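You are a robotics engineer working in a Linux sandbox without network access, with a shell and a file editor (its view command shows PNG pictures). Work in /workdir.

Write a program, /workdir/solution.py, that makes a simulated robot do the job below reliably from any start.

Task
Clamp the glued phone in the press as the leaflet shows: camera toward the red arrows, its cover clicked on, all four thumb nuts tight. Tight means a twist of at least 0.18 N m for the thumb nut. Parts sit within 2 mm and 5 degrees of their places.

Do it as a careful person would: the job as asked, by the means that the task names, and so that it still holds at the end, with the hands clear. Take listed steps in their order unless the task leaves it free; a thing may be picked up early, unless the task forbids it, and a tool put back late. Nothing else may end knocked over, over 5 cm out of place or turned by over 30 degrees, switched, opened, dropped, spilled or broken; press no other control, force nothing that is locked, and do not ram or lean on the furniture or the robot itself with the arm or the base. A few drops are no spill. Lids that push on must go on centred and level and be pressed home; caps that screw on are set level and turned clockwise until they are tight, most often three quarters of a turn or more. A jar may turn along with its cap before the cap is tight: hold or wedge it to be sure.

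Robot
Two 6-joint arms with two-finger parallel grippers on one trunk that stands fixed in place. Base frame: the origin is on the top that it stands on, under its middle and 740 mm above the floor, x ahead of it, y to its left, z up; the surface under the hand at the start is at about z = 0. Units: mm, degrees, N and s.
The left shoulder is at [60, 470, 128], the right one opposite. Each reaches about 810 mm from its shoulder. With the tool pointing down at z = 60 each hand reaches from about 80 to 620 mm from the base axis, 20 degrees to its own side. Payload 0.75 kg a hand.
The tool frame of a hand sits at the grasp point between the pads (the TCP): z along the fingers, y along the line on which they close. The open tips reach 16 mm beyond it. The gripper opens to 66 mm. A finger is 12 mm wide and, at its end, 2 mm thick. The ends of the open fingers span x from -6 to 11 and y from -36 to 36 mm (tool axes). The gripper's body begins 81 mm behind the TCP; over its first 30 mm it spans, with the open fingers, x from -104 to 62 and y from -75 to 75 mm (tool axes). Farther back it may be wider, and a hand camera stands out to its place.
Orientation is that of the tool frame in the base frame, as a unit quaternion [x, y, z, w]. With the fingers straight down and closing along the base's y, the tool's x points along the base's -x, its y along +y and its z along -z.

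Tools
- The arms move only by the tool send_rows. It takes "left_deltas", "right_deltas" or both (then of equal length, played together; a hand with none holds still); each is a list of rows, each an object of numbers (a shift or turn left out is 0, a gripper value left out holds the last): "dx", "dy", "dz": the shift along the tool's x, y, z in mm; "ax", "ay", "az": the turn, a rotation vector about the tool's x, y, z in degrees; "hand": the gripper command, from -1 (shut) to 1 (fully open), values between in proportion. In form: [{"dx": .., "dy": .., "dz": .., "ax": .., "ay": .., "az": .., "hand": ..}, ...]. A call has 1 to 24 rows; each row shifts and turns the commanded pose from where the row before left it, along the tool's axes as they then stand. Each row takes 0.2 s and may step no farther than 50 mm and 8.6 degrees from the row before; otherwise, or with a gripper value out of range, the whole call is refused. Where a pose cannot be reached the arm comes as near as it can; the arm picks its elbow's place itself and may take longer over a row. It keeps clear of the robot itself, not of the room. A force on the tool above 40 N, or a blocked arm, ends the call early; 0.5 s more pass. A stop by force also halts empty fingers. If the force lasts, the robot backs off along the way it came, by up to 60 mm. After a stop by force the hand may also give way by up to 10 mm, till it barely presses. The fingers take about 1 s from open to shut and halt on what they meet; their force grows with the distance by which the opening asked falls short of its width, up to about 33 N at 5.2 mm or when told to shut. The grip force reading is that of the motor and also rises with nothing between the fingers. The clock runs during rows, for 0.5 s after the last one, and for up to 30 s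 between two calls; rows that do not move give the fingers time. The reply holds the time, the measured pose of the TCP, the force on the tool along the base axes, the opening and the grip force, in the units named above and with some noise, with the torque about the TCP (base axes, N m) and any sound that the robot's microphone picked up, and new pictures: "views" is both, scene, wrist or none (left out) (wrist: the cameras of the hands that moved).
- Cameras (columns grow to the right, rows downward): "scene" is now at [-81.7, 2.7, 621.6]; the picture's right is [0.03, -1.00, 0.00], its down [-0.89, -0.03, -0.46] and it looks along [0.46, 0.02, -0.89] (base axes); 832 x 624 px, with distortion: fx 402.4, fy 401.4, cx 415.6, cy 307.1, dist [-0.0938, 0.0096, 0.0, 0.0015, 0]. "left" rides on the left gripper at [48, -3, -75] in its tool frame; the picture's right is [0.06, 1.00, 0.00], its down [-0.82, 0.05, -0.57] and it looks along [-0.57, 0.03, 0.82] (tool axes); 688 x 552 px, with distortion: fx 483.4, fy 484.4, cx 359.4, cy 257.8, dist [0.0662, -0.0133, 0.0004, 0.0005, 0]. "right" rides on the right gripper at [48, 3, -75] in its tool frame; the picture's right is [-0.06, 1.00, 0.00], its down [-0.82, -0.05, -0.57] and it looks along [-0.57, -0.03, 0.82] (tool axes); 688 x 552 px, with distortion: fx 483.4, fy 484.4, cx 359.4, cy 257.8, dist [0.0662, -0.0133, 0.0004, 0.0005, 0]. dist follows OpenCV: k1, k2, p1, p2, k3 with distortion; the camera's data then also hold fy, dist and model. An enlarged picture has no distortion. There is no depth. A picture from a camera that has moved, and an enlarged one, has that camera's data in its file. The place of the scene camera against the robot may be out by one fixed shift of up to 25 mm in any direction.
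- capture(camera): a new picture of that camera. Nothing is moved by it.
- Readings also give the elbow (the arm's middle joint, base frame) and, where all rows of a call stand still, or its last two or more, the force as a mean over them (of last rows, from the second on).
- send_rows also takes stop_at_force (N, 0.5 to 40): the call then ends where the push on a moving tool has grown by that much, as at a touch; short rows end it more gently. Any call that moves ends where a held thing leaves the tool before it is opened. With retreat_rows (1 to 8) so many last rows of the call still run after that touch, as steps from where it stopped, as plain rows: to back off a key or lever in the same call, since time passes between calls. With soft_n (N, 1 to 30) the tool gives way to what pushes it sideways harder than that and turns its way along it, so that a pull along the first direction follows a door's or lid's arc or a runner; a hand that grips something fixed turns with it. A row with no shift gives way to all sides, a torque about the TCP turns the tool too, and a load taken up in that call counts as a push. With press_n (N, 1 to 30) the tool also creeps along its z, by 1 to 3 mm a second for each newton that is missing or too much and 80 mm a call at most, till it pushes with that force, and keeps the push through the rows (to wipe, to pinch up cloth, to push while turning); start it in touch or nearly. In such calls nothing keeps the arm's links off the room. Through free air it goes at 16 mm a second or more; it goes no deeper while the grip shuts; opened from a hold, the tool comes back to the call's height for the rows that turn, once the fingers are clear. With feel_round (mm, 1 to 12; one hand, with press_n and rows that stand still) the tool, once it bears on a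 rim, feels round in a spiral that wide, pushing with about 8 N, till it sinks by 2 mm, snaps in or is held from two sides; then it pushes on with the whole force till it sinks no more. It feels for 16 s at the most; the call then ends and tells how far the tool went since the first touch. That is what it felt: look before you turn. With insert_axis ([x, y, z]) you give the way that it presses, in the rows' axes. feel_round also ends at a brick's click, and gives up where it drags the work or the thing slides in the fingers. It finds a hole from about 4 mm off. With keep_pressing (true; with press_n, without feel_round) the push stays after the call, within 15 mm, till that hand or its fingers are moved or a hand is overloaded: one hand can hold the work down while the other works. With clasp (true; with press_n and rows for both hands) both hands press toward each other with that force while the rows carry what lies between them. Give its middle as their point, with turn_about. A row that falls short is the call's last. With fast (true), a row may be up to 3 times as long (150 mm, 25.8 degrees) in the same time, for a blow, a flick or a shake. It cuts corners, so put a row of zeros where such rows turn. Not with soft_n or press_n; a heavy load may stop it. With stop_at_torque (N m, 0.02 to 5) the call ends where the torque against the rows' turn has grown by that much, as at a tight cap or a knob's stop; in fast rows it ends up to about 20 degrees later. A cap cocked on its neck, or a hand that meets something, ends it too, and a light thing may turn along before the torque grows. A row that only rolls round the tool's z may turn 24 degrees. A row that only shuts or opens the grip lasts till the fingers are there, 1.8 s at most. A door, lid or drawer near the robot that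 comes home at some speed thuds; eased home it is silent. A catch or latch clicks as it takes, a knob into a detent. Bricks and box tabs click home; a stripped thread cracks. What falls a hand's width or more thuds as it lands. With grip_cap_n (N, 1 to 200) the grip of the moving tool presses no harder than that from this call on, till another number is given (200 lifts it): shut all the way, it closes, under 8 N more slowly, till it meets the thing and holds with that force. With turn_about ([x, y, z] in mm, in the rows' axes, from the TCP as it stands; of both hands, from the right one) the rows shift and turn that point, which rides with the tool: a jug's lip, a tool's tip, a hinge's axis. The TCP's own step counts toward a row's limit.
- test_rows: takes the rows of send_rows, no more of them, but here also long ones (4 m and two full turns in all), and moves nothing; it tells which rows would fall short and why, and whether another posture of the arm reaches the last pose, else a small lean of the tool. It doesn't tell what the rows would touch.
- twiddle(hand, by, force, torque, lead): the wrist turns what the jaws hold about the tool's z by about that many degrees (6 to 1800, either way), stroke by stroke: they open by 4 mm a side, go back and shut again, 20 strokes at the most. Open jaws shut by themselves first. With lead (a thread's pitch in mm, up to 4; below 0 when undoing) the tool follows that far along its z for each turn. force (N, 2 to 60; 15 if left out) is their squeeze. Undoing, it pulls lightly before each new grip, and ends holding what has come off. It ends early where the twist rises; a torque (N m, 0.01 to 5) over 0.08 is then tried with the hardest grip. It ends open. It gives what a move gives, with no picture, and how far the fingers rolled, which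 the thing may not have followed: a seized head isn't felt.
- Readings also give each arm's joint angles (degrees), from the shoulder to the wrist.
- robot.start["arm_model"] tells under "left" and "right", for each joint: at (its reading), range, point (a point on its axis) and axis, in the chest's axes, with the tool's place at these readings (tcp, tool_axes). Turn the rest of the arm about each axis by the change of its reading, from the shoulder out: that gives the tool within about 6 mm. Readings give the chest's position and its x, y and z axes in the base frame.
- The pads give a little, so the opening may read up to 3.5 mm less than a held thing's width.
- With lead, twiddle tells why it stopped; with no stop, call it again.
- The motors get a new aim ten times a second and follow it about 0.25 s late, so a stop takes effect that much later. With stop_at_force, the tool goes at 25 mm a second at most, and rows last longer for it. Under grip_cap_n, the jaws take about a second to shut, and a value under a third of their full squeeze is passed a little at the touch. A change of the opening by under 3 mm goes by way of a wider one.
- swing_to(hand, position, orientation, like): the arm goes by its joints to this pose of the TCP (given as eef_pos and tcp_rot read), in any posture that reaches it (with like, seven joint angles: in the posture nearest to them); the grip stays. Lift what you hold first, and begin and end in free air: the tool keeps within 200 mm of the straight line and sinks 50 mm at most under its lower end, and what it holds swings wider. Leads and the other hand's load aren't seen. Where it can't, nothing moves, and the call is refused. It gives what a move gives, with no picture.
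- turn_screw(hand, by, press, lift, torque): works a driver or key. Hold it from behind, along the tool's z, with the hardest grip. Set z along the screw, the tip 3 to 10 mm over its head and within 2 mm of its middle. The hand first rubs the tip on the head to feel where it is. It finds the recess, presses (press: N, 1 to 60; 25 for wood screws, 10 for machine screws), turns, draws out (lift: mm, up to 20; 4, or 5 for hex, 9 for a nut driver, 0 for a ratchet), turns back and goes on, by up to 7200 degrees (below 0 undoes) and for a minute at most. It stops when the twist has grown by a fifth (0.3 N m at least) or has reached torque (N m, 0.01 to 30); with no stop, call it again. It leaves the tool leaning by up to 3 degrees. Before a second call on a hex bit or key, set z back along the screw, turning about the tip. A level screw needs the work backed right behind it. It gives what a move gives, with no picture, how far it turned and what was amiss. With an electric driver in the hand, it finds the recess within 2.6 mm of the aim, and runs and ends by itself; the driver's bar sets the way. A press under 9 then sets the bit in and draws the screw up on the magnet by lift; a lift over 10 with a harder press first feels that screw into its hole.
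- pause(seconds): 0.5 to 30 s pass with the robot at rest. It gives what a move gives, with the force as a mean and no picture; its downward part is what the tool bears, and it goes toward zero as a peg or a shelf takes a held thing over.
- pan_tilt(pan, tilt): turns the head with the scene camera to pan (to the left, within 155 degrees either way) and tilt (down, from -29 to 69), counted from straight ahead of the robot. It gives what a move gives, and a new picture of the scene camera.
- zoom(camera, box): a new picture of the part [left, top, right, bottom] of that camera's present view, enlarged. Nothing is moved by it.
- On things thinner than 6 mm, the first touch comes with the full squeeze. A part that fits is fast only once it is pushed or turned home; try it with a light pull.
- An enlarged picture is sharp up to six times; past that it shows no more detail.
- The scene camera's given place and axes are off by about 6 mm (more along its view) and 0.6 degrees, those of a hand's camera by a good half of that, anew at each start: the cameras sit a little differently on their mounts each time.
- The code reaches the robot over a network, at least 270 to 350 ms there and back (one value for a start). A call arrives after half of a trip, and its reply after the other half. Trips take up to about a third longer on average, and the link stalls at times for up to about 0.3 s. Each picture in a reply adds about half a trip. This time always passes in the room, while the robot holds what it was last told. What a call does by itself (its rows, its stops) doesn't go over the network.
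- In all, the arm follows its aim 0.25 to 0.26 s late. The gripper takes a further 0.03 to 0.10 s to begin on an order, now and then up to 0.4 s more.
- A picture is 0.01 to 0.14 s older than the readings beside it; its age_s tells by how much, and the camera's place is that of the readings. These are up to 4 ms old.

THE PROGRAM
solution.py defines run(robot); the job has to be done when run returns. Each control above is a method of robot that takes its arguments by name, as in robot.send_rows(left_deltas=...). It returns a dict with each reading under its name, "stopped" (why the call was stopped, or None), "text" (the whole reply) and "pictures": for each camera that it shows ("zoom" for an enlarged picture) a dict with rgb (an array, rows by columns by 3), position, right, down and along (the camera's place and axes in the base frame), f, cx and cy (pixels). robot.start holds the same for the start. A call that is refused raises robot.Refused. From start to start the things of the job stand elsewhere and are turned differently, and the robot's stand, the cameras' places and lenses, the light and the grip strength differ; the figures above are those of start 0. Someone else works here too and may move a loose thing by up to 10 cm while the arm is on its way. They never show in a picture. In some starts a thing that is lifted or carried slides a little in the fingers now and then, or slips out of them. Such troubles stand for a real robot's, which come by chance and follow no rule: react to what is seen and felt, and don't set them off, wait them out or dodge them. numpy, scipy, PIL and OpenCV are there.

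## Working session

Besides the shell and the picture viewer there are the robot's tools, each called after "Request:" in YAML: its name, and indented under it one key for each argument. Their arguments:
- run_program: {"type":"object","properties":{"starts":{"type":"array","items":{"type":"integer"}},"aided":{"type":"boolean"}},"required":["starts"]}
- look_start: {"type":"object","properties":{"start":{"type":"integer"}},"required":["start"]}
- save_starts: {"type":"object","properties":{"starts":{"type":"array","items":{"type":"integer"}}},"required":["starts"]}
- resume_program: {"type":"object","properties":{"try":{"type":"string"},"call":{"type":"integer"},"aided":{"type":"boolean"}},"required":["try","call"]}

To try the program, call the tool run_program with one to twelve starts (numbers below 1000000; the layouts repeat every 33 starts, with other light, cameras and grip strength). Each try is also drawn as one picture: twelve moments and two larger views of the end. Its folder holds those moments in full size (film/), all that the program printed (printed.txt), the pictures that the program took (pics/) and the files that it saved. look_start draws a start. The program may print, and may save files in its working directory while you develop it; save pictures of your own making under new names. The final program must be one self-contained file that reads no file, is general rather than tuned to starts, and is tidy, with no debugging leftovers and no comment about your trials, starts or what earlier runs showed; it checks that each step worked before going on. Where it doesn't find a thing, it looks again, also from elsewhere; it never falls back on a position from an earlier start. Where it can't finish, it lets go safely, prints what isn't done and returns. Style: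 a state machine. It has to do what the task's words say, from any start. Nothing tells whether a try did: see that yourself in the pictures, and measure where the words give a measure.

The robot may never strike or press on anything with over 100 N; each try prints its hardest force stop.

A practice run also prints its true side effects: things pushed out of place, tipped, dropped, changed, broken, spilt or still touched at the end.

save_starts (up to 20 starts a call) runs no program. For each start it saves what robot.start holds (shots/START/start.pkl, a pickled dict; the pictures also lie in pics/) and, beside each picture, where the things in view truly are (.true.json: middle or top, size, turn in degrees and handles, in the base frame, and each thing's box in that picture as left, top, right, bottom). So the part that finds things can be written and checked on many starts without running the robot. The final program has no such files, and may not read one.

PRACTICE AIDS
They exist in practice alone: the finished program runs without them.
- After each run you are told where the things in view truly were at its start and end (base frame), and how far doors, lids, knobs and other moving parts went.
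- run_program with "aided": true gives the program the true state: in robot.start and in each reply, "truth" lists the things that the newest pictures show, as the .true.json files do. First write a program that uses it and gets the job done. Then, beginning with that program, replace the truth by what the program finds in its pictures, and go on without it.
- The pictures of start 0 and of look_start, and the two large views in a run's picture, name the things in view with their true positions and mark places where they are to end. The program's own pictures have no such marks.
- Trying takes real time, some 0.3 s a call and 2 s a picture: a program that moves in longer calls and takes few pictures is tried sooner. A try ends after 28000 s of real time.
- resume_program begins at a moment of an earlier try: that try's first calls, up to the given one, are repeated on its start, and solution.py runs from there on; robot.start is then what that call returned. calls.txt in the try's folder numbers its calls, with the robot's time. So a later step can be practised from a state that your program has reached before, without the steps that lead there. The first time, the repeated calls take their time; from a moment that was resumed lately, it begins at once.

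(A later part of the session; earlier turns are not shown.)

```bash
cd /workdir
cat > dev/lib1.py <<'EOF'
import numpy as np, cv2, pickle, time
from scipy.spatial.transform import Rotation as Rot
DOWN=np.diag([-1.,1,-1]); J=[0,1,3,4,5,6]
def rz(d): return Rot.from_euler('z',d,degrees=True).as_matrix()
def rv(v): return cv2.Rodrigues(np.radians(np.asarray(v,float)))[0]
def logr(R): return Rot.from_matrix(R).as_rotvec(degrees=True)
LOG=[]
f2=lambda v:np.array2string(np.array(v),precision=2,suppress_small=True,floatmode='fixed',max_line_width=200)
class Kin:
    def __init__(s,start,side):
        m=start['arm_model'][side]
        c=np.array([0,0,127.9])
        s.at=np.array(m['at'])[J]; s.pt=np.array(m['point'])[J]+c; s.ax=np.array(m['axis'])[J]
        s.ax/=np.linalg.norm(s.ax,axis=1)[:,None]
        s.tcp=np.array(m['tcp'])+c; s.R=Rot.from_matrix(np.array(m['tool_axes']).T).as_matrix()
    def fk(s,q,jac=False):
        R=np.eye(3);t=np.zeros(3);A=[];P=[]
        for i in range(6):
            A.append(R@s.ax[i]);P.append(R@s.pt[i]+t)
            Ri=rv(s.ax[i]*(q[i]-s.at[i])); t=t+R@(s.pt[i]-Ri@s.pt[i]); R=R@Ri
        p=R@s.tcp+t; Rt=R@s.R
        if not jac: return p,Rt
        A=np.array(A);P=np.array(P)
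        return p,Rt,np.vstack([np.cross(A,p-P).T*np.pi/180,A.T])
    def ik(s,p,R,q):
        q=np.array(q,float)
        for _ in range(60):
            p0,R0,Jm=s.fk(q,True)
            d=np.linalg.solve(Jm,np.r_[p-p0,logr(R@R0.T)]); m=np.abs(d).max()
            if m<1e-4: return q
            q+=d*min(1,12/m)
        return None
class Arm:
    def __init__(s,robot,side):
        s.robot,s.side=robot,side; s.K=Kin(robot.start,side)
        s.read(robot.start); s.cp,s.cR=s.p.copy(),s.R.copy(); s.qc=s.q.copy()
        s.lo=np.array([-.25,-.35,-1,-.4,-.3,-.45]); s.hi=np.array([.25,1.9,.7,.4,.65,.45])
    def read(s,r):
        s.p=np.array(r[s.side+'_eef_pos'],float); s.R=Rot.from_quat(r[s.side+'_tcp_rot']).as_matrix()
        q=np.array(r[s.side+'_joint angles'])[J]; s.qraw=q
        p,R,Jm=s.K.fk(q,True); w=np.r_[[1/.1]*3,[1/.05]*3]
        A=np.vstack([Jm*w[:,None],np.eye(6)/.035]); b=np.r_[np.r_[s.p-p,logr(s.R@R.T)]*w,np.zeros(6)]
        s.q=q+np.linalg.lstsq(A,b,rcond=None)[0]
        s.F=np.array(r[s.side+'_wrist_force']); s.M=np.array(r[s.side+'_moment'])
        s.w=r[s.side+'_gripper_width']; s.g=r[s.side+'_grip_force']; s.r=r
    def rows(s,ways,step=40,turn=8):
        rows=[];p0,R0=s.cp,s.cR
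        for p,R in ways:
            p=np.array(p,float)
            w=logr(R0.T@R); n=max(1,int(np.ceil(max(np.linalg.norm(p-p0)/step,np.linalg.norm(w)/turn))))
            for i in range(n):
                d=(R0@rv(w*i/n)).T@(p-p0)/n
                rows.append(dict(zip(('dx','dy','dz','ax','ay','az'),map(float,(*d,*(w/n))))))
            p0,R0=p,R
        return rows
    def go(s,p,R=None,hand=None,step=40,turn=8,via=(),hold=0,tag='',**kw):
        R=s.cR if R is None else R
        rows=s.rows(list(via)+[(p,R)],step,turn)+[{'dx':0.} for _ in range(hold)]
        if hand is not None: rows[0]['hand']=hand
        while rows:
            part,rows=rows[:24],rows[24:]
            k=dict(kw)
            if rows: k.pop('views',None)
            r=s.robot.send_rows(**{s.side+'_deltas':part},**k)
            s.read(r)
            bad=r['stopped'] or 'out of reach' in r['text']
            if bad:
                print('STOP',r['stopped'],[x for x in r['text'].split('\n') if 'reach' in x]); break
        if bad: s.cp,s.cR=s.p.copy(),s.R.copy()
        else: s.cp,s.cR=np.array(p,float),R
        s.qc=s.K.ik(s.cp,s.cR,s.q)
        s.log(r,tag)
        return r
    def aim(s,p,R,dead=.03,**kw):
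        qt=s.K.ik(np.array(p,float),R,s.q)
        d=qt-s.q; e=s.q-s.qc
        lag=np.where(d>dead,s.lo,np.where(d<-dead,s.hi,(s.lo+s.hi)/2))
        q0=s.q.copy()
        r=s.go(*s.K.fk(qt-lag),**kw)
        e=s.q-s.qc
        return qt,d,lag,e,s.q-q0
    def log(s,r,tag=''):
        LOG.append(dict(tag=tag,side=s.side,cp=s.cp.copy(),cR=s.cR.copy(),p=s.p,R=s.R,q=s.q,qc=s.qc,F=s.F,M=s.M,w=s.w,g=s.g,pics=r.get('pictures'),truth=r.get('truth'),t=r.get('time_s'),text=r['text']))
def save(): pickle.dump(LOG,open('log.pkl','wb'))
EOF
cat > dev/e2.py <<'EOF'
def run(robot):
    L,R=Arm(robot,'left'),Arm(robot,'right')
    y0=[t for t in robot.start['truth'] if t['name']=='glued phone'][0]['centre'][1]-132
    C=np.array([315,y0,16.])
    rng=np.random.default_rng(1)
    L.go([340,290,220],DOWN)
    for A,sg in ((R,-1),(L,1)):
        n=0
        for yaw,dist,tilt in ((0,150,(0,0)),(0,190,(0,8)),(-sg*35,140,(0,0)),(-sg*60,170,(0,0)),(-sg*90,130,(0,0)),(-sg*90,160,(10,0)),(-sg*50,110,(-8,10)),(sg*25,130,(0,0)),(sg*50,150,(-sg*12,0)),(0,110,(0,0)),(-sg*20,200,(0,22))):
            Rt=rv([*tilt,0])@rz(yaw)@DOWN
            p=C-Rt@np.array([-.45*dist,0,.85*dist])
            p[2]=max(p[2],100)
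            if A.K.ik(p,Rt,A.q) is None: print('skip',yaw); continue
            A.go(p,Rt,views='wrist',hold=1,tag='pic')
            print(A.side,f2(p),f2(A.q),f2(A.q-A.qc))
            if n==0:
                for h in (-1,-.4,.3,1):
                    r=robot.send_rows(**{A.side+'_deltas':[{'hand':h}]},views='wrist'); A.read(r); A.log(r,'fingers'); print(h,A.w,A.g,r['time_s'])
                p0=A.p.copy()
                for i in range(5):
                    t=p0+rng.normal(0,[10,10,10] if i%2==0 else [2,2,2])
                    for k in range(3):
                        qt,d,lag,e,mv=A.aim(t,Rt,hold=k%2,tag='aim')
                        print('  d',f2(d),'moved',f2(mv),'e',f2(e),'perr',f2(A.p-t))
                    print()
            n+=1
        A.go([340,sg*290,220],DOWN)
    r=robot.pan_tilt(pan=0,tilt=62); L.log(r,'scene')
    p=r['pictures']['scene']; v=C-p['position']; u=np.array([v@p['right'],v@p['down']])/(v@p['along'])*p['f']+[p['cx'],p['cy']]
    r=robot.zoom(camera='scene',box=[int(u[0]-80),int(u[1]-60),int(u[0]+80),int(u[1]+60)]); L.log(r,'zoom')
    save()
EOF
cat dev/lib1.py dev/e2.py > solution.py
```

```text
(no output)
```

Request:
run_program:
  starts: [1,6,4]
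  aided: true

```text
start 1: the program ran to its end; ended at 104 s after 62 calls; force stops 0; side effects: none; picture: runs/005_start1/film.png
truly, at the start (base frame, mm): green press pad middle [263.0, 167.0, 17.0], turned -90.0 degrees; glued phone middle [407.0, 167.0, 18.0], turned -90.0 degrees; orange press pad middle [394.0, 253.0, 11.0], turned 85.0 degrees; press bar middle [389.0, -161.0, 11.0], turned -90.0 degrees; press bar middle [452.0, -143.0, 11.0], turned 69.0 degrees; stop sleeve middle [440.0, 90.0, 18.0], turned 146.0 degrees; buffer ring middle [429.0, 53.0, 10.0], turned -114.0 degrees; stop sleeve middle [247.0, -86.0, 18.0], turned -175.0 degrees; buffer ring middle [156.0, 99.0, 4.0], turned 157.0 degrees; stop sleeve middle [341.0, -103.0, 18.0], turned -28.0 degrees; buffer ring middle [378.0, -255.0, 10.0], turned 14.0 degrees; stop sleeve middle [210.0, -100.0, 18.0], turned 54.0 degrees; buffer ring middle [101.0, -98.0, 4.0], turned 5.0 degrees; white phone cover middle [263.0, 270.0, 15.0], turned -90.0 degrees; thumb nut middle [431.0, 12.0, 13.0], turned 97.0 degrees; thumb nut middle [151.0, -64.0, 7.0], turned 53.0 degrees
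truly, at the end (base frame, mm): green press pad middle [263.0, 167.0, 17.0], turned -90.0 degrees; glued phone middle [407.0, 167.0, 18.0], turned -90.0 degrees; orange press pad middle [394.0, 253.0, 11.0], turned 85.0 degrees; press bar middle [389.0, -161.0, 11.0], turned -90.0 degrees; press bar middle [452.0, -143.0, 11.0], turned 69.0 degrees; stop sleeve middle [440.0, 90.0, 18.0], turned 146.0 degrees; buffer ring middle [429.0, 53.0, 10.0], turned -114.0 degrees; stop sleeve middle [247.0, -86.0, 18.0], turned -175.0 degrees; buffer ring middle [156.0, 99.0, 4.0], turned 157.0 degrees; stop sleeve middle [341.0, -103.0, 18.0], turned -28.0 degrees; buffer ring middle [378.0, -255.0, 10.0], turned 14.0 degrees; stop sleeve middle [210.0, -100.0, 18.0], turned 54.0 degrees; buffer ring middle [101.0, -98.0, 4.0], turned 5.0 degrees; white phone cover middle [263.0, 270.0, 15.0], turned -90.0 degrees; thumb nut middle [431.0, 12.0, 13.0], turned 97.0 degrees; thumb nut middle [151.0, -64.0, 7.0], turned 53.0 degrees
.61  0.83] e [ 0.36 -0.76  0.40 -0.57 -0.31  0.25] perr [ 0.16 -1.19  4.98]

  d [-0.64 -2.50  2.93  0.17  0.30 -1.23] moved [-0.47 -3.02  3.69  0.22  0.20 -1.23] e [ 0.43  1.38 -0.24 -0.35 -0.40  0.45] perr [-2.64  2.06  0.23]
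  d [-0.18  0.52 -0.76 -0.05  0.10  0.00] moved [-0.07  0.03 -0.86 -0.79  0.11  0.21] e [ 0.36 -0.84  0.60 -0.34 -0.29  0.21] perr [1.56 0.56 4.43]
  d [-0.11  0.49  0.10  0.74 -0.01 -0.21] moved [-0.04  0.06  0.79  0.72  0.00 -0.07] e [ 0.32 -0.77 -0.31 -0.42  0.19  0.60] perr [-1.74  2.56 -0.17]

  d [ 1.04  3.65 -3.75  0.02 -0.18  0.97] moved [ 1.44  3.17 -3.85 -0.31 -0.61  1.39] e [ 0.15 -0.84  0.60 -0.32  0.21 -0.03] perr [-1.38 -2.52  4.65]
  d [-0.40  0.49  0.10  0.32  0.44 -0.42] moved [-0.22  0.20  0.74  0.30  0.40 -0.22] e [ 0.43 -0.64 -0.36 -0.42 -0.33  0.65] perr [-2.38  1.88 -0.95]
  d [-0.18  0.29 -0.64  0.02  0.03 -0.20] moved [-0.00  0.17 -0.89 -0.23  0.40 -0.31] e [ 0.43 -0.46  0.45 -0.24  0.06  0.34] perr [-0.68 -0.02  2.25]

  d [-0.59 -1.00  1.53  0.24 -0.53 -0.31] moved [-0.35 -1.53  2.26  0.30 -1.14 -0.29] e [ 0.49  1.37 -0.26 -0.34  0.04  0.47] perr [-2.38  0.06  0.53]
  d [-0.24  0.53 -0.74 -0.06  0.61 -0.02] moved [-0.05  0.20 -1.11 -0.61  0.71  0.21] e [ 0.44 -0.69  0.33 -0.15 -0.21  0.23] perr [ 0.72 -0.94  4.73]
  d [-0.19  0.34  0.37  0.55 -0.09 -0.23] moved [-0.02 -0.03  1.23  0.40 -0.76 -0.02] e [ 0.42 -0.72 -0.15 -0.55 -0.02  0.66] perr [-1.28  0.86 -1.37]

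left [252.81  35.00 187.83] [63.30 26.00 60.58  6.91 96.46 64.03] [ 0.21 -0.75  0.51 -0.31 -0.32  0.35]
left [263.39  71.14 135.00] [63.30 20.48 81.53  0.02 79.27 28.41] [ 0.32  1.60 -0.68 -0.00  0.34  0.49]
left [276.75 101.25 160.50] [60.11 15.28 84.27 -0.31 81.23  0.27] [ 0.55  1.13 -0.01 -0.31 -0.38  0.76]
left [315.00  93.50 126.50] [ 56.15  19.99  81.46  -0.12  78.48 -33.77] [ 0.25 -0.59  0.19 -0.09  0.30  0.37]
left [315.00  82.29 162.44] [ 58.90  27.45  63.28  -5.19  97.31 -31.48] [ 0.01 -0.57  0.22  0.03 -0.20 -0.03]
left [299.39  85.88 107.43] [52.73 22.00 85.55 12.92 73.67 -1.63] [ 0.27  1.24 -0.18 -0.43 -0.06 -0.26]
left [261.98  10.28 126.50] [66.32 30.11 65.19 -0.28 84.29 91.29] [ 0.05 -0.40 -0.02 -0.32  0.01  0.07]
left [271.61  10.93 151.46] [ 63.22  24.00  73.89   5.50  72.79 111.67] [ 0.11  1.43 -0.29 -0.20  0.21 -0.19]
left [265.50  35.00 109.50] [64.66 26.09 74.47 -0.13 78.19 65.20] [-0.04 -0.44 -0.62 -0.16 -0.20  0.56]
left [300.27  65.78 205.30] [ 52.32  32.68  48.40  18.20 111.01  37.31] [ 0.26 -1.06  0.99 -0.37 -0.75  0.33]

start 6: the program ran to its end; ended at 93 s after 58 calls; force stops 0; side effects: none; picture: runs/005_start6/film.png
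truly, at the start (base frame, mm): green press pad middle [263.0, 217.0, 17.0], turned -90.0 degrees; glued phone middle [407.0, 217.0, 18.0], turned -90.0 degrees; orange press pad middle [433.0, 360.0, 11.0], turned -83.0 degrees; press bar middle [389.0, -111.0, 11.0], turned -90.0 degrees; press bar middle [445.0, -111.0, 11.0], turned -90.0 degrees; stop sleeve middle [157.0, -116.0, 12.0], turned 4.0 degrees; buffer ring middle [426.0, 32.0, 10.0], turned 41.0 degrees; stop sleeve middle [303.0, -116.0, 18.0], turned 109.0 degrees; buffer ring middle [177.0, -58.0, 4.0], turned -134.0 degrees; stop sleeve middle [464.0, 59.0, 18.0], turned -21.0 degrees; buffer ring middle [117.0, -80.0, 4.0], turned 81.0 degrees; stop sleeve middle [53.0, -215.0, 12.0], turned 175.0 degrees; buffer ring middle [380.0, -201.0, 10.0], turned 123.0 degrees; white phone cover middle [263.0, 320.0, 15.0], turned -90.0 degrees; thumb nut middle [112.0, 157.0, 7.0], turned -127.0 degrees; thumb nut middle [71.0, -99.0, 7.0], turned -26.0 degrees
truly, at the end (base frame, mm): green press pad middle [263.0, 217.0, 17.0], turned -90.0 degrees; glued phone middle [407.0, 217.0, 18.0], turned -90.0 degrees; orange press pad middle [433.0, 360.0, 11.0], turned -83.0 degrees; press bar middle [389.0, -111.0, 11.0], turned -90.0 degrees; press bar middle [445.0, -111.0, 11.0], turned -90.0 degrees; stop sleeve middle [157.0, -116.0, 12.0], turned 4.0 degrees; buffer ring middle [426.0, 32.0, 10.0], turned 41.0 degrees; stop sleeve middle [303.0, -116.0, 18.0], turned 109.0 degrees; buffer ring middle [177.0, -58.0, 4.0], turned -134.0 degrees; stop sleeve middle [464.0, 59.0, 18.0], turned -21.0 degrees; buffer ring middle [117.0, -80.0, 4.0], turned 81.0 degrees; stop sleeve middle [53.0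, -215.0, 12.0], turned 175.0 degrees; buffer ring middle [380.0, -201.0, 10.0], turned 123.0 degrees; white phone cover middle [263.0, 320.0, 15.0], turned -90.0 degrees; thumb nut middle [112.0, 157.0, 7.0], turned -127.0 degrees; thumb nut middle [71.0, -99.0, 7.0], turned -26.0 degrees
  0.35 -0.02] e [ 0.31  0.73 -0.60 -0.47 -0.18  0.66] perr [-1.14  1.91 -1.72]

  d [-0.72 -2.71  1.56  0.07  0.66 -0.87] moved [-0.72 -3.12  2.15  0.20  0.55 -0.89] e [ 0.26  1.48 -0.41 -0.27 -0.40  0.43] perr [-1.54  2.06  0.03]
  d [-0.01  0.42 -0.59 -0.13  0.10  0.02] moved [ 0.08 -0.15 -0.65 -0.70  0.05  0.20] e [ 0.09 -0.91  0.64 -0.17 -0.36  0.18] perr [1.36 0.36 4.43]
  d [-0.09  0.56  0.06  0.57  0.06 -0.18] moved [-0.05 -0.02  0.89  0.65 -0.02 -0.23] e [ 0.29 -0.93 -0.17 -0.32 -0.38  0.41] perr [-2.14  3.16 -0.07]

  d [ 1.28  3.58 -3.10 -0.08 -0.66  1.36] moved [ 1.37  2.83 -3.15 -0.53 -1.07  1.53] e [-0.16 -1.11  0.64 -0.05  0.24 -0.28] perr [ 1.42 -0.92  5.95]
  d [-0.09  0.76  0.06  0.45  0.41 -0.17] moved [-0.11  0.18  0.70  0.40  0.42 -0.20] e [ 0.23 -0.93 -0.36 -0.46 -0.28  0.42] perr [-0.98  2.98  1.05]
  d [ 0.02  0.58 -0.64  0.06 -0.02  0.03] moved [-0.04  0.00 -1.03  0.12 -0.03 -0.02] e [-0.06 -0.93  0.31 -0.34  0.16 -0.05] perr [ 0.92 -1.42  6.35]

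  d [-0.43 -0.43  1.36 -0.06  0.06 -0.44] moved [-0.46 -1.03  1.90 -0.72  0.03 -0.31] e [ 0.22  1.31 -0.46 -0.26 -0.33  0.58] perr [1.22 3.36 1.63]
  d [ 0.03  0.59 -0.54  0.66  0.03 -0.13] moved [ 0.32  0.03 -0.77  0.49  0.10 -0.11] e [ 0.03 -0.91  0.48 -0.57 -0.23  0.48] perr [-1.08 -1.14  5.33]
  d [-0.28  0.56  0.22  0.17 -0.07 -0.03] moved [-0.21 -0.01  0.71  0.33 -0.39  0.13] e [ 0.32 -0.92 -0.52 -0.24  0.32  0.15] perr [-1.48  0.66  1.73]

left [252.81  85.00 187.83] [60.52 15.63 76.69  6.61 90.70 60.39] [ 0.34 -1.25  1.25 -0.37 -0.98  0.30]
left [263.39 121.14 135.00] [60.11 11.99 94.08 -0.22 75.00 25.41] [ 0.35  1.33 -0.13 -0.24 -0.16  0.70]
left [276.75 151.25 160.50] [56.19  7.22 95.29 -0.30 77.90 -3.70] [ 0.40  1.03  0.04 -0.31 -0.70  0.55]
left [315.00 143.50 126.50] [ 52.19  11.89  93.27   0.06  74.28 -37.82] [ 0.16 -1.08  0.65  0.08 -0.15  0.18]
left [315.00 132.29 162.44] [ 55.76  18.00  77.97  -5.79  91.55 -33.90] [ 0.14 -0.84  0.41 -0.14 -0.34  0.31]
left [299.39 135.88 107.43] [48.40 15.17 95.80 13.32 71.41 -6.59] [ 0.18  1.38 -0.45 -0.20  0.22 -0.24]
left [261.98  60.28 126.50] [63.64 20.17 80.98 -0.27 78.15 88.53] [-0.10 -0.80  0.32 -0.32 -0.21 -0.15]
left [271.61  60.93 151.46] [ 60.27  15.27  86.85   6.00  68.74 108.39] [ 0.23  1.40 -0.44 -0.46  0.24  0.22]
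left [265.50  85.00 109.50] [61.89 17.03 88.38 -0.29 73.17 62.39] [-0.00 -0.91 -0.30 -0.34 -0.23  0.56]
left [300.27 115.78 205.30] [ 48.66  22.52  64.97  16.63 105.79  31.18] [ 0.32 -1.02  0.67 -0.38 -0.72  0.09]

start 4: the program ran to its end; ended at 108 s after 64 calls; force stops 0; side effects: none; picture: runs/005_start4/film.png
truly, at the start (base frame, mm): green press pad middle [263.0, 117.0, 17.0], turned -90.0 degrees; glued phone middle [407.0, 117.0, 18.0], turned -90.0 degrees; orange press pad middle [466.0, 239.0, 11.0], turned 77.0 degrees; press bar middle [313.0, -229.0, 11.0], turned -76.0 degrees; press bar middle [445.0, -211.0, 11.0], turned -90.0 degrees; stop sleeve middle [183.0, -204.0, 12.0], turned -83.0 degrees; buffer ring middle [425.0, -119.0, 10.0], turned 150.0 degrees; stop sleeve middle [238.0, -252.0, 18.0], turned 176.0 degrees; buffer ring middle [427.0, -385.0, 4.0], turned -171.0 degrees; stop sleeve middle [158.0, -351.0, 12.0], turned 121.0 degrees; buffer ring middle [181.0, 10.0, 7.0], turned 162.0 degrees; stop sleeve middle [198.0, -254.0, 18.0], turned 31.0 degrees; buffer ring middle [93.0, -103.0, 4.0], turned 76.0 degrees; white phone cover middle [263.0, 220.0, 15.0], turned -90.0 degrees; thumb nut middle [88.0, -341.0, 7.0], turned 173.0 degrees; thumb nut middle [119.0, -162.0, 7.0], turned -102.0 degrees
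truly, at the end (base frame, mm): green press pad middle [263.0, 117.0, 17.0], turned -90.0 degrees; glued phone middle [407.0, 117.0, 18.0], turned -90.0 degrees; orange press pad middle [466.0, 239.0, 11.0], turned 77.0 degrees; press bar middle [313.0, -229.0, 11.0], turned -76.0 degrees; press bar middle [445.0, -211.0, 11.0], turned -90.0 degrees; stop sleeve middle [183.0, -204.0, 12.0], turned -83.0 degrees; buffer ring middle [425.0, -119.0, 10.0], turned 150.0 degrees; stop sleeve middle [238.0, -252.0, 18.0], turned 176.0 degrees; buffer ring middle [427.0, -385.0, 4.0], turned -171.0 degrees; stop sleeve middle [158.0, -351.0, 12.0], turned 121.0 degrees; buffer ring middle [181.0, 10.0, 7.0], turned 162.0 degrees; stop sleeve middle [198.0, -254.0, 18.0], turned 31.0 degrees; buffer ring middle [93.0, -103.0, 4.0], turned 76.0 degrees; white phone cover middle [263.0, 220.0, 15.0], turned -90.0 degrees; thumb nut middle [88.0, -341.0, 7.0], turned 173.0 degrees; thumb nut middle [119.0, -162.0, 7.0], turned -102.0 degrees
.86 -0.29 -2.72]
  d [-0.13 -0.49  0.33  0.54 -0.19 -0.16] moved [-0.02 -0.02  1.16  0.00 -0.84 -0.00] e [ 0.36  2.37 -0.17 -0.93  0.00  0.61] perr [ 0.56  0.91 -8.62]

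  d [-0.54 -3.86  3.05  0.53  0.15 -0.58] moved [-0.48 -3.29  3.59 -0.00  0.08 -0.39] e [ 0.30  2.47 -0.46 -0.94 -0.38  0.64] perr [ 0.76  1.86 -7.87]
  d [-0.05 -0.57 -0.54  0.54  0.08 -0.19] moved [-0.01 -0.13 -0.89  0.09  0.53 -0.49] e [ 0.29  2.34  0.35 -0.85  0.15  0.15] perr [ 1.06  0.56 -2.07]
  d [-0.04 -0.44  0.35  0.45 -0.45  0.30] moved [-0.01 -0.03  0.92 -0.00 -0.79  0.80] e [ 0.29  2.32 -0.43 -0.85  0.31  0.05] perr [ 0.86  1.26 -6.67]

  d [ 0.91  3.42 -5.16  0.45  1.10  0.45] moved [ 1.11  3.69 -4.78  0.09  0.90  0.61] e [-0.06 -0.08  1.08 -0.76 -0.50 -0.29] perr [-0.68  0.38 -4.45]
  d [-0.19 -0.27 -0.38  0.36  0.20 -0.16] moved [ 0.01  0.32 -0.93 -0.18  0.70 -0.38] e [ 0.45  2.49  0.15 -0.94  0.21  0.23] perr [ 0.12 -0.22 -2.45]
  d [-0.20 -0.59  0.55  0.54 -0.51  0.22] moved [-0.12 -0.12  1.22  0.07 -0.86  0.59] e [ 0.33  2.37 -0.34 -0.87  0.29 -0.08] perr [ 0.42  1.38 -7.65]

  d [-0.44 -1.83  1.22  0.47 -0.16 -0.73] moved [-0.30 -0.90  1.40 -0.04 -0.21 -0.82] e [ 0.38  2.83 -0.82 -0.91  0.59  0.36] perr [ 0.32  0.56 -9.27]
  d [-0.13 -0.93 -0.18  0.51  0.06  0.09] moved [-0.03 -0.27 -0.42 -0.02  0.38  0.68] e [ 0.35  2.56  0.46 -0.93  0.02  0.14] perr [ 0.82  0.46 -4.67]
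  d [-0.10 -0.66  0.24  0.53 -0.32 -0.59] moved [-0.04 -0.05  0.55  0.05 -0.49 -0.60] e [ 0.31  2.51 -0.69 -0.88  0.49  0.44] perr [ 0.92  0.86 -7.17]

left [252.81 -15.00 187.83] [ 65.94  41.50  35.40   6.71 106.92  67.58] [ 0.40  0.76 -0.50 -0.92  0.35  0.10]
left [263.39  21.14 135.00] [65.84 30.94 66.50 -0.67 85.23 31.09] [ 0.21  2.73 -0.91 -0.69  0.81  0.51]
left [276.75  51.25 160.50] [62.96 25.66 70.02 -0.80 86.34  3.09] [ 0.33  2.61 -0.83 -0.80  0.19  0.50]
left [315.00  43.50 126.50] [ 59.41  29.27  67.88  -0.81  83.59 -30.33] [ 0.28 -0.07  0.70 -0.78  0.06  0.59]
left [315.00  32.29 162.44] [ 61.64  40.69  41.89  -5.59 106.70 -29.59] [-0.00  0.33  0.16 -0.63 -0.01 -0.13]
left [299.39  35.88 107.43] [56.31 31.28 71.88 11.92 78.37  3.21] [ 0.29  2.58 -1.00 -1.15  0.65 -0.05]
left [261.98 -39.72 126.50] [68.40 43.41 43.51 -0.72 93.72 93.11] [ 0.02  0.14  0.75 -0.76 -0.25 -0.23]
left [271.61 -39.07 151.46] [ 65.99  35.50  56.69   4.00  79.31 114.99] [ 0.34  2.53 -0.40 -1.05  0.31 -0.12]
left [265.50 -15.00 109.50] [66.89 37.22 56.70 -0.60 85.80 67.21] [-0.14  0.35 -0.81 -0.64  0.16  0.22]
skip -20
```

```bash
cd /workdir; ls -d runs/*; for d in runs/*; do stat -c '%y %n' $d/solution.py $d/film.png; done
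```

```text
runs/003_start0
runs/004_start0
runs/005_start1
runs/005_start4
runs/005_start6
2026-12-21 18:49:27.718108427 +0000 runs/003_start0/solution.py
1970-01-01 00:00:00.000000000 +0000 runs/003_start0/film.png
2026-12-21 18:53:13.335897190 +0000 runs/004_start0/solution.py
1970-01-01 00:00:00.000000000 +0000 runs/004_start0/film.png
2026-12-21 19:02:55.664722178 +0000 runs/005_start1/solution.py
1970-01-01 00:00:00.000000000 +0000 runs/005_start1/film.png
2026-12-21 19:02:56.777856378 +0000 runs/005_start4/solution.py
1970-01-01 00:00:00.000000000 +0000 runs/005_start4/film.png
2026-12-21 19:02:54.993405732 +0000 runs/005_start6/solution.py
1970-01-01 00:00:00.000000000 +0000 runs/005_start6/film.png
```

```bash
cd /workdir; sed -n 1,26p runs/005_start1/printed.txt | cut -c1-190; python3 -c "
import cv2,numpy as np,pickle
LOG=pickle.load(open('runs/005_start1/log.pkl','rb'))
P=[(l['side'],l['tag'],list(l['pics'].values())[0]['rgb']) for l in LOG if l['pics']]
print([(a[0],b) for a,b,c in P])
ims=[P[i][2][...,::-1] for i in (0,1,2,5,7,10)]
cv2.imwrite('tmp/a.jpg',np.vstack([np.hstack(ims[:3]),np.hstack(ims[3:])]))
cv2.imwrite('tmp/b.png',P[-1][2][...,::-1])"
```

```text
right [247.50  35.00 143.50] [69.60 40.52 44.61 -0.21 95.21 69.41] [-0.03  0.13 -0.15 -0.25  0.35 -0.18]
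-1 0.0 19.6 6.6
-0.4 20.2 0.0 8.2
0.3 42.7 0.2 9.9
1 65.8 0.0 11.4
  d [-0.17  3.53 -7.09  0.35  3.57  0.09] moved [-0.06  3.83 -7.70  0.09  3.78  0.23] e [ 0.36 -0.06  0.09 -0.65 -0.09 -0.32] perr [0.14 1.08 0.30]
  d [-0.11 -0.29  0.61  0.25 -0.21 -0.13] moved [-0.11  0.25  0.44  0.10 -0.02 -0.41] e [ 0.25  2.44 -1.17 -0.55  0.84  0.17] perr [ 0.34 -0.32 -4.30]
  d [-0.00 -0.54  0.17  0.15 -0.19  0.28] moved [-0.00 -0.12  0.36  0.01 -0.42  0.49] e [ 0.00  2.32 -0.81 -0.54  0.42 -0.24] perr [ 0.54  0.18 -5.00]

  d [ 0.36 -3.64  6.16  0.14 -2.91  0.16] moved [ 0.63 -3.11  6.08 -0.03 -3.11  0.65] e [ 0.02  2.43 -1.07 -0.57  0.44  0.04] perr [-1.49  1.69 -4.59]
  d [-0.27 -0.53  0.07  0.17  0.21 -0.49] moved [-0.31 -0.24  0.42  0.13  0.38 -0.76] e [ 0.21  2.19 -0.66 -0.43 -0.13  0.19] perr [-0.09 -1.61 -4.49]
  d [ 0.04 -0.29 -0.34  0.03 -0.17  0.26] moved [ 0.36 -0.13 -1.20 -0.26 -0.19  0.83] e [ 0.07  2.06 -0.16 -0.70  0.63  0.12] perr [-0.99  3.19  3.01]

  d [ 0.10  0.97 -1.72  0.30  1.47 -0.15] moved [ 0.33  0.95 -1.89  0.19  1.56 -0.42] e [-0.02 -0.37  0.53 -0.50 -0.20  0.19] perr [-1.73  0.79  1.05]
  d [-0.23  0.02  0.17  0.10 -0.10  0.26] moved [-0.14  0.09 -0.10 -0.03  0.11  0.58] e [ 0.34  0.85 -1.27 -0.53  0.86 -0.13] perr [-0.33  0.19  0.65]
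  d [-0.09 -0.07  0.27  0.13 -0.21 -0.32] moved [-0.07  0.03  0.19 -0.09 -0.27 -0.58] e [ 0.27  2.00 -1.08 -0.62  0.59  0.19] perr [ 0.67  0.19 -0.55]

  d [-0.82 -1.41  2.95  0.22 -1.50 -0.54] moved [-0.81 -1.14  3.43 -0.01 -1.99 -0.84] e [ 0.26  2.17 -0.52 -0.64  0.15  0.15] perr [ 0.81  0.04 -5.09]
  d [-0.01 -0.27 -0.48  0.24  0.50  0.30] moved [-0.01 -0.14 -1.29  0.17  1.13  0.42] e [-0.01  2.03 -0.11 -0.46  0.33 -0.33] perr [0.31 0.04 3.01]
  d [ 0.01 -0.13  0.81  0.06 -0.63 -0.12] moved [ 0.02 -0.20  1.47 -0.09 -1.03 -0.20] e [ 0.01  1.83 -0.34 -0.55  0.25  0.36] perr [ 0.11 -0.76 -2.79]

  d [ 0.72 -1.50  3.29  0.15 -1.98  0.82] moved [ 0.95 -1.19  3.61 -0.02 -2.09  0.88] e [-0.02  2.21 -0.67 -0.57  0.54 -0.39] perr [-1.64 -0.17 -4.58]
  d [-0.23 -0.31 -0.33  0.17  0.11 -0.06] moved [-0.30 -0.10 -1.36  0.11  0.75 -0.19] e [ 0.18  2.10 -0.33 -0.46  0.34  0.32] perr [1.26 0.83 3.52]
  d [ 0.07 -0.20  1.03  0.06 -0.64  0.13] moved [ 0.36 -0.12  1.43 -0.15 -0.96  0.32] e [ 0.04  1.99 -0.60 -0.61  0.33 -0.27] perr [-1.94  0.53 -2.88]

skip 0
[('r', 'pic'), ('r', 'fingers'), ('r', 'fingers'), ('r', 'fingers'), ('r', 'fingers'), ('r', 'pic'), ('r', 'pic'), ('r', 'pic'), ('r', 'pic'), ('r', 'pic'), ('r', 'pic'), ('r', 'pic'), ('l', 'pic'), ('l', 'fingers'), ('l', 'fingers'), ('l', 'fingers'), ('l', 'fingers'), ('l', 'pic'), ('l', 'pic'), ('l', 'pic'), ('l', 'pic'), ('l', 'pic'), ('l', 'pic'), ('l', 'pic'), ('l', 'pic'), ('l', 'pic'), ('l', 'pic'), ('l', 'scene'), ('l', 'zoom')]
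```

View /workdir/tmp/a.jpg

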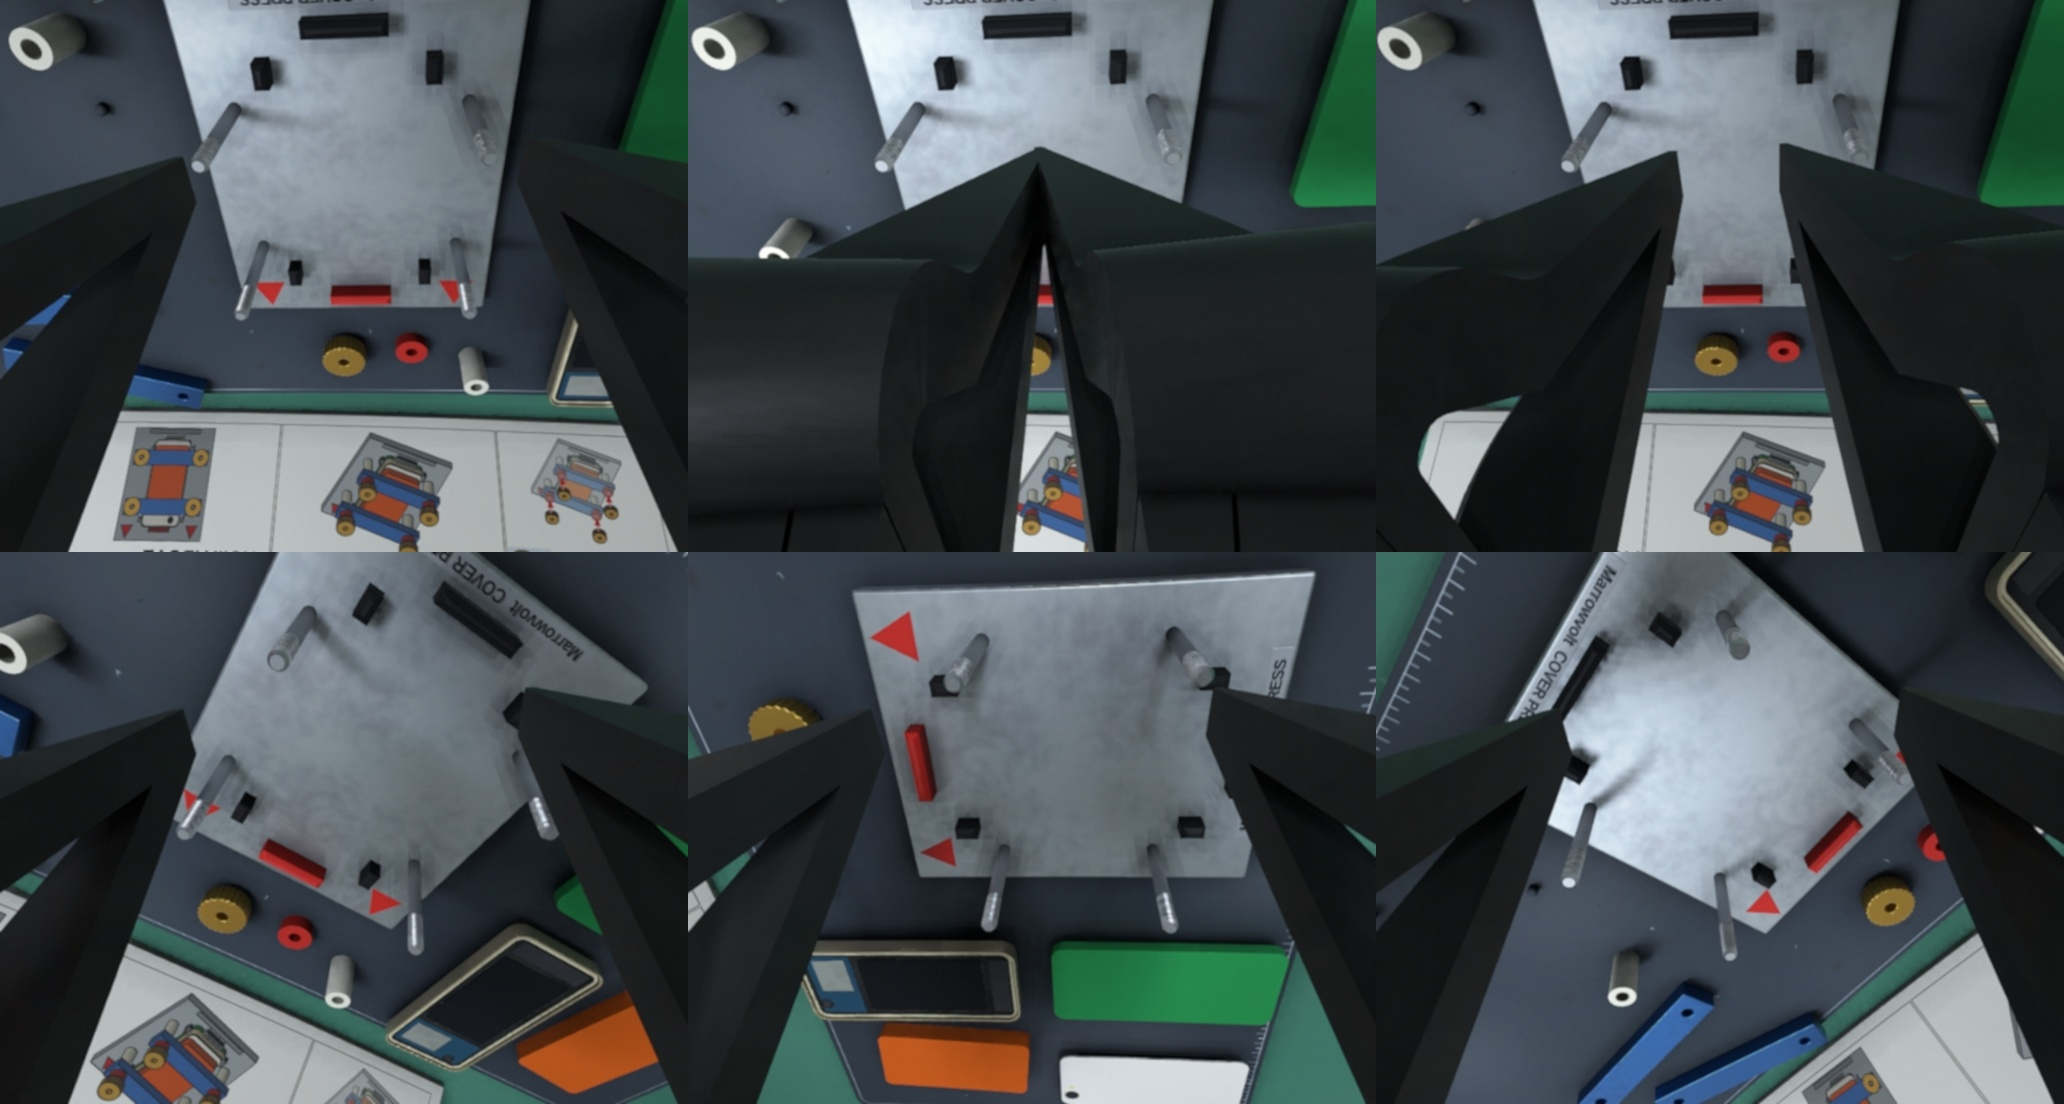

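```bash
cd /workdir && python3 -c "
import json,numpy as np
np.set_printoptions(precision=1,suppress=True)
c=json.load(open('runs/003_start0/pics/009_zoom.json'))
def bp(u,v,z,c=c):
    d=np.array(c['along'])+np.array(c['right'])*(u-c['cx'])/c['f']+np.array(c['down'])*(v-c['cy'])/c['f']
    p=np.array(c['position']); return p+d*(z-p[2])/d[2]
for n,pts,z in (('corners',[(221,99),(633,115),(190,543),(645,563)],16),('base',[(269,215),(580,228),(258,411),(583,425)],16),('top',[(270,115),(602,129),(258,318),(605,333)],66),('arrow',[(268,106),(238,148),(295,150),(585,119),(557,161),(614,163)],16),('red front bottom',[(375,147),(478,150)],16),('red top back',[(376,115),(479,119)],26),('black front bottom',[(310,189),(329,190),(522,198),(543,199),(297,471),(316,472),(523,481),(545,482),(364,515),(475,520)],16),('black top back',[(311,147),(330,148),(524,156),(544,157),(298,428),(318,429),(524,437),(546,438),(365,483),(476,488)],26),('plate bottom',[(190,557),(644,577)],6)):
    print(n,[bp(*p,z)[:2] for p in pts])
c=json.load(open('runs/003_start0/pics/010_zoom.json'))
print([bp(*p,22,c)[:2] for p in [(598,131),(566,433),(494,280),(673,285)]])
import cv2
im=cv2.imread('runs/003_start0/pics/009_zoom.png').astype(float)
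a=np.clip((im/255)**.55*255,0,255).astype(np.uint8)
cv2.imwrite('tmp/a.png',np.vstack([cv2.resize(a[90:250,220:640],None,fx=3,fy=3,interpolation=cv2.INTER_CUBIC),cv2.resize(a[300:590,220:640],None,fx=3,fy=3,interpolation=cv2.INTER_CUBIC)]))
"
```

```text
corners [array([386.1,  34.6]), array([384.3, -96. ]), array([227.5,  36.4]), array([225.6, -93.6])]
base [array([342.1,  17.8]), array([340.5, -78.1]), array([271.9,  18.6]), array([270.5, -77.2])]
top [array([342.2,  17.5]), array([340.5, -78.7]), array([272.5,  18.4]), array([270.9, -77.4])]
arrow [array([383.9,  19.6]), array([367.2,  28.4]), array([367. ,  10.5]), array([382.2, -80.8]), array([365.6, -71.6]), array([365.5, -89.4])]
red front bottom [array([369. , -14.6]), array([369. , -46.9])]
red top back [array([373.9, -14.4]), array([373.4, -46.4])]
black front bottom [array([352.3,   5.4]), array([352.1,  -0.5]), array([351.2, -60.4]), array([351. , -66.9]), array([252.1,   6.5]), array([252. ,   0.9]), array([251.1, -59.2]), array([251. , -65.6]), array([238.3, -13.2]), array([237.8, -45.2])]
black top back [array([360.9,   5.5]), array([360.7,  -0.4]), array([359.8, -60.2]), array([359.6, -66.4]), array([260.8,   6.6]), array([260.7,   0.8]), array([260.1, -58.7]), array([260. , -65.1]), array([243.4, -13.1]), array([242.9, -44.8])]
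plate bottom [array([228.1,  36.8]), array([226.1, -94.8])]
[array([467.7, 111.7]), array([343.3, 110.8]), array([403. , 139.9]), array([402.9,  81.6])]
```

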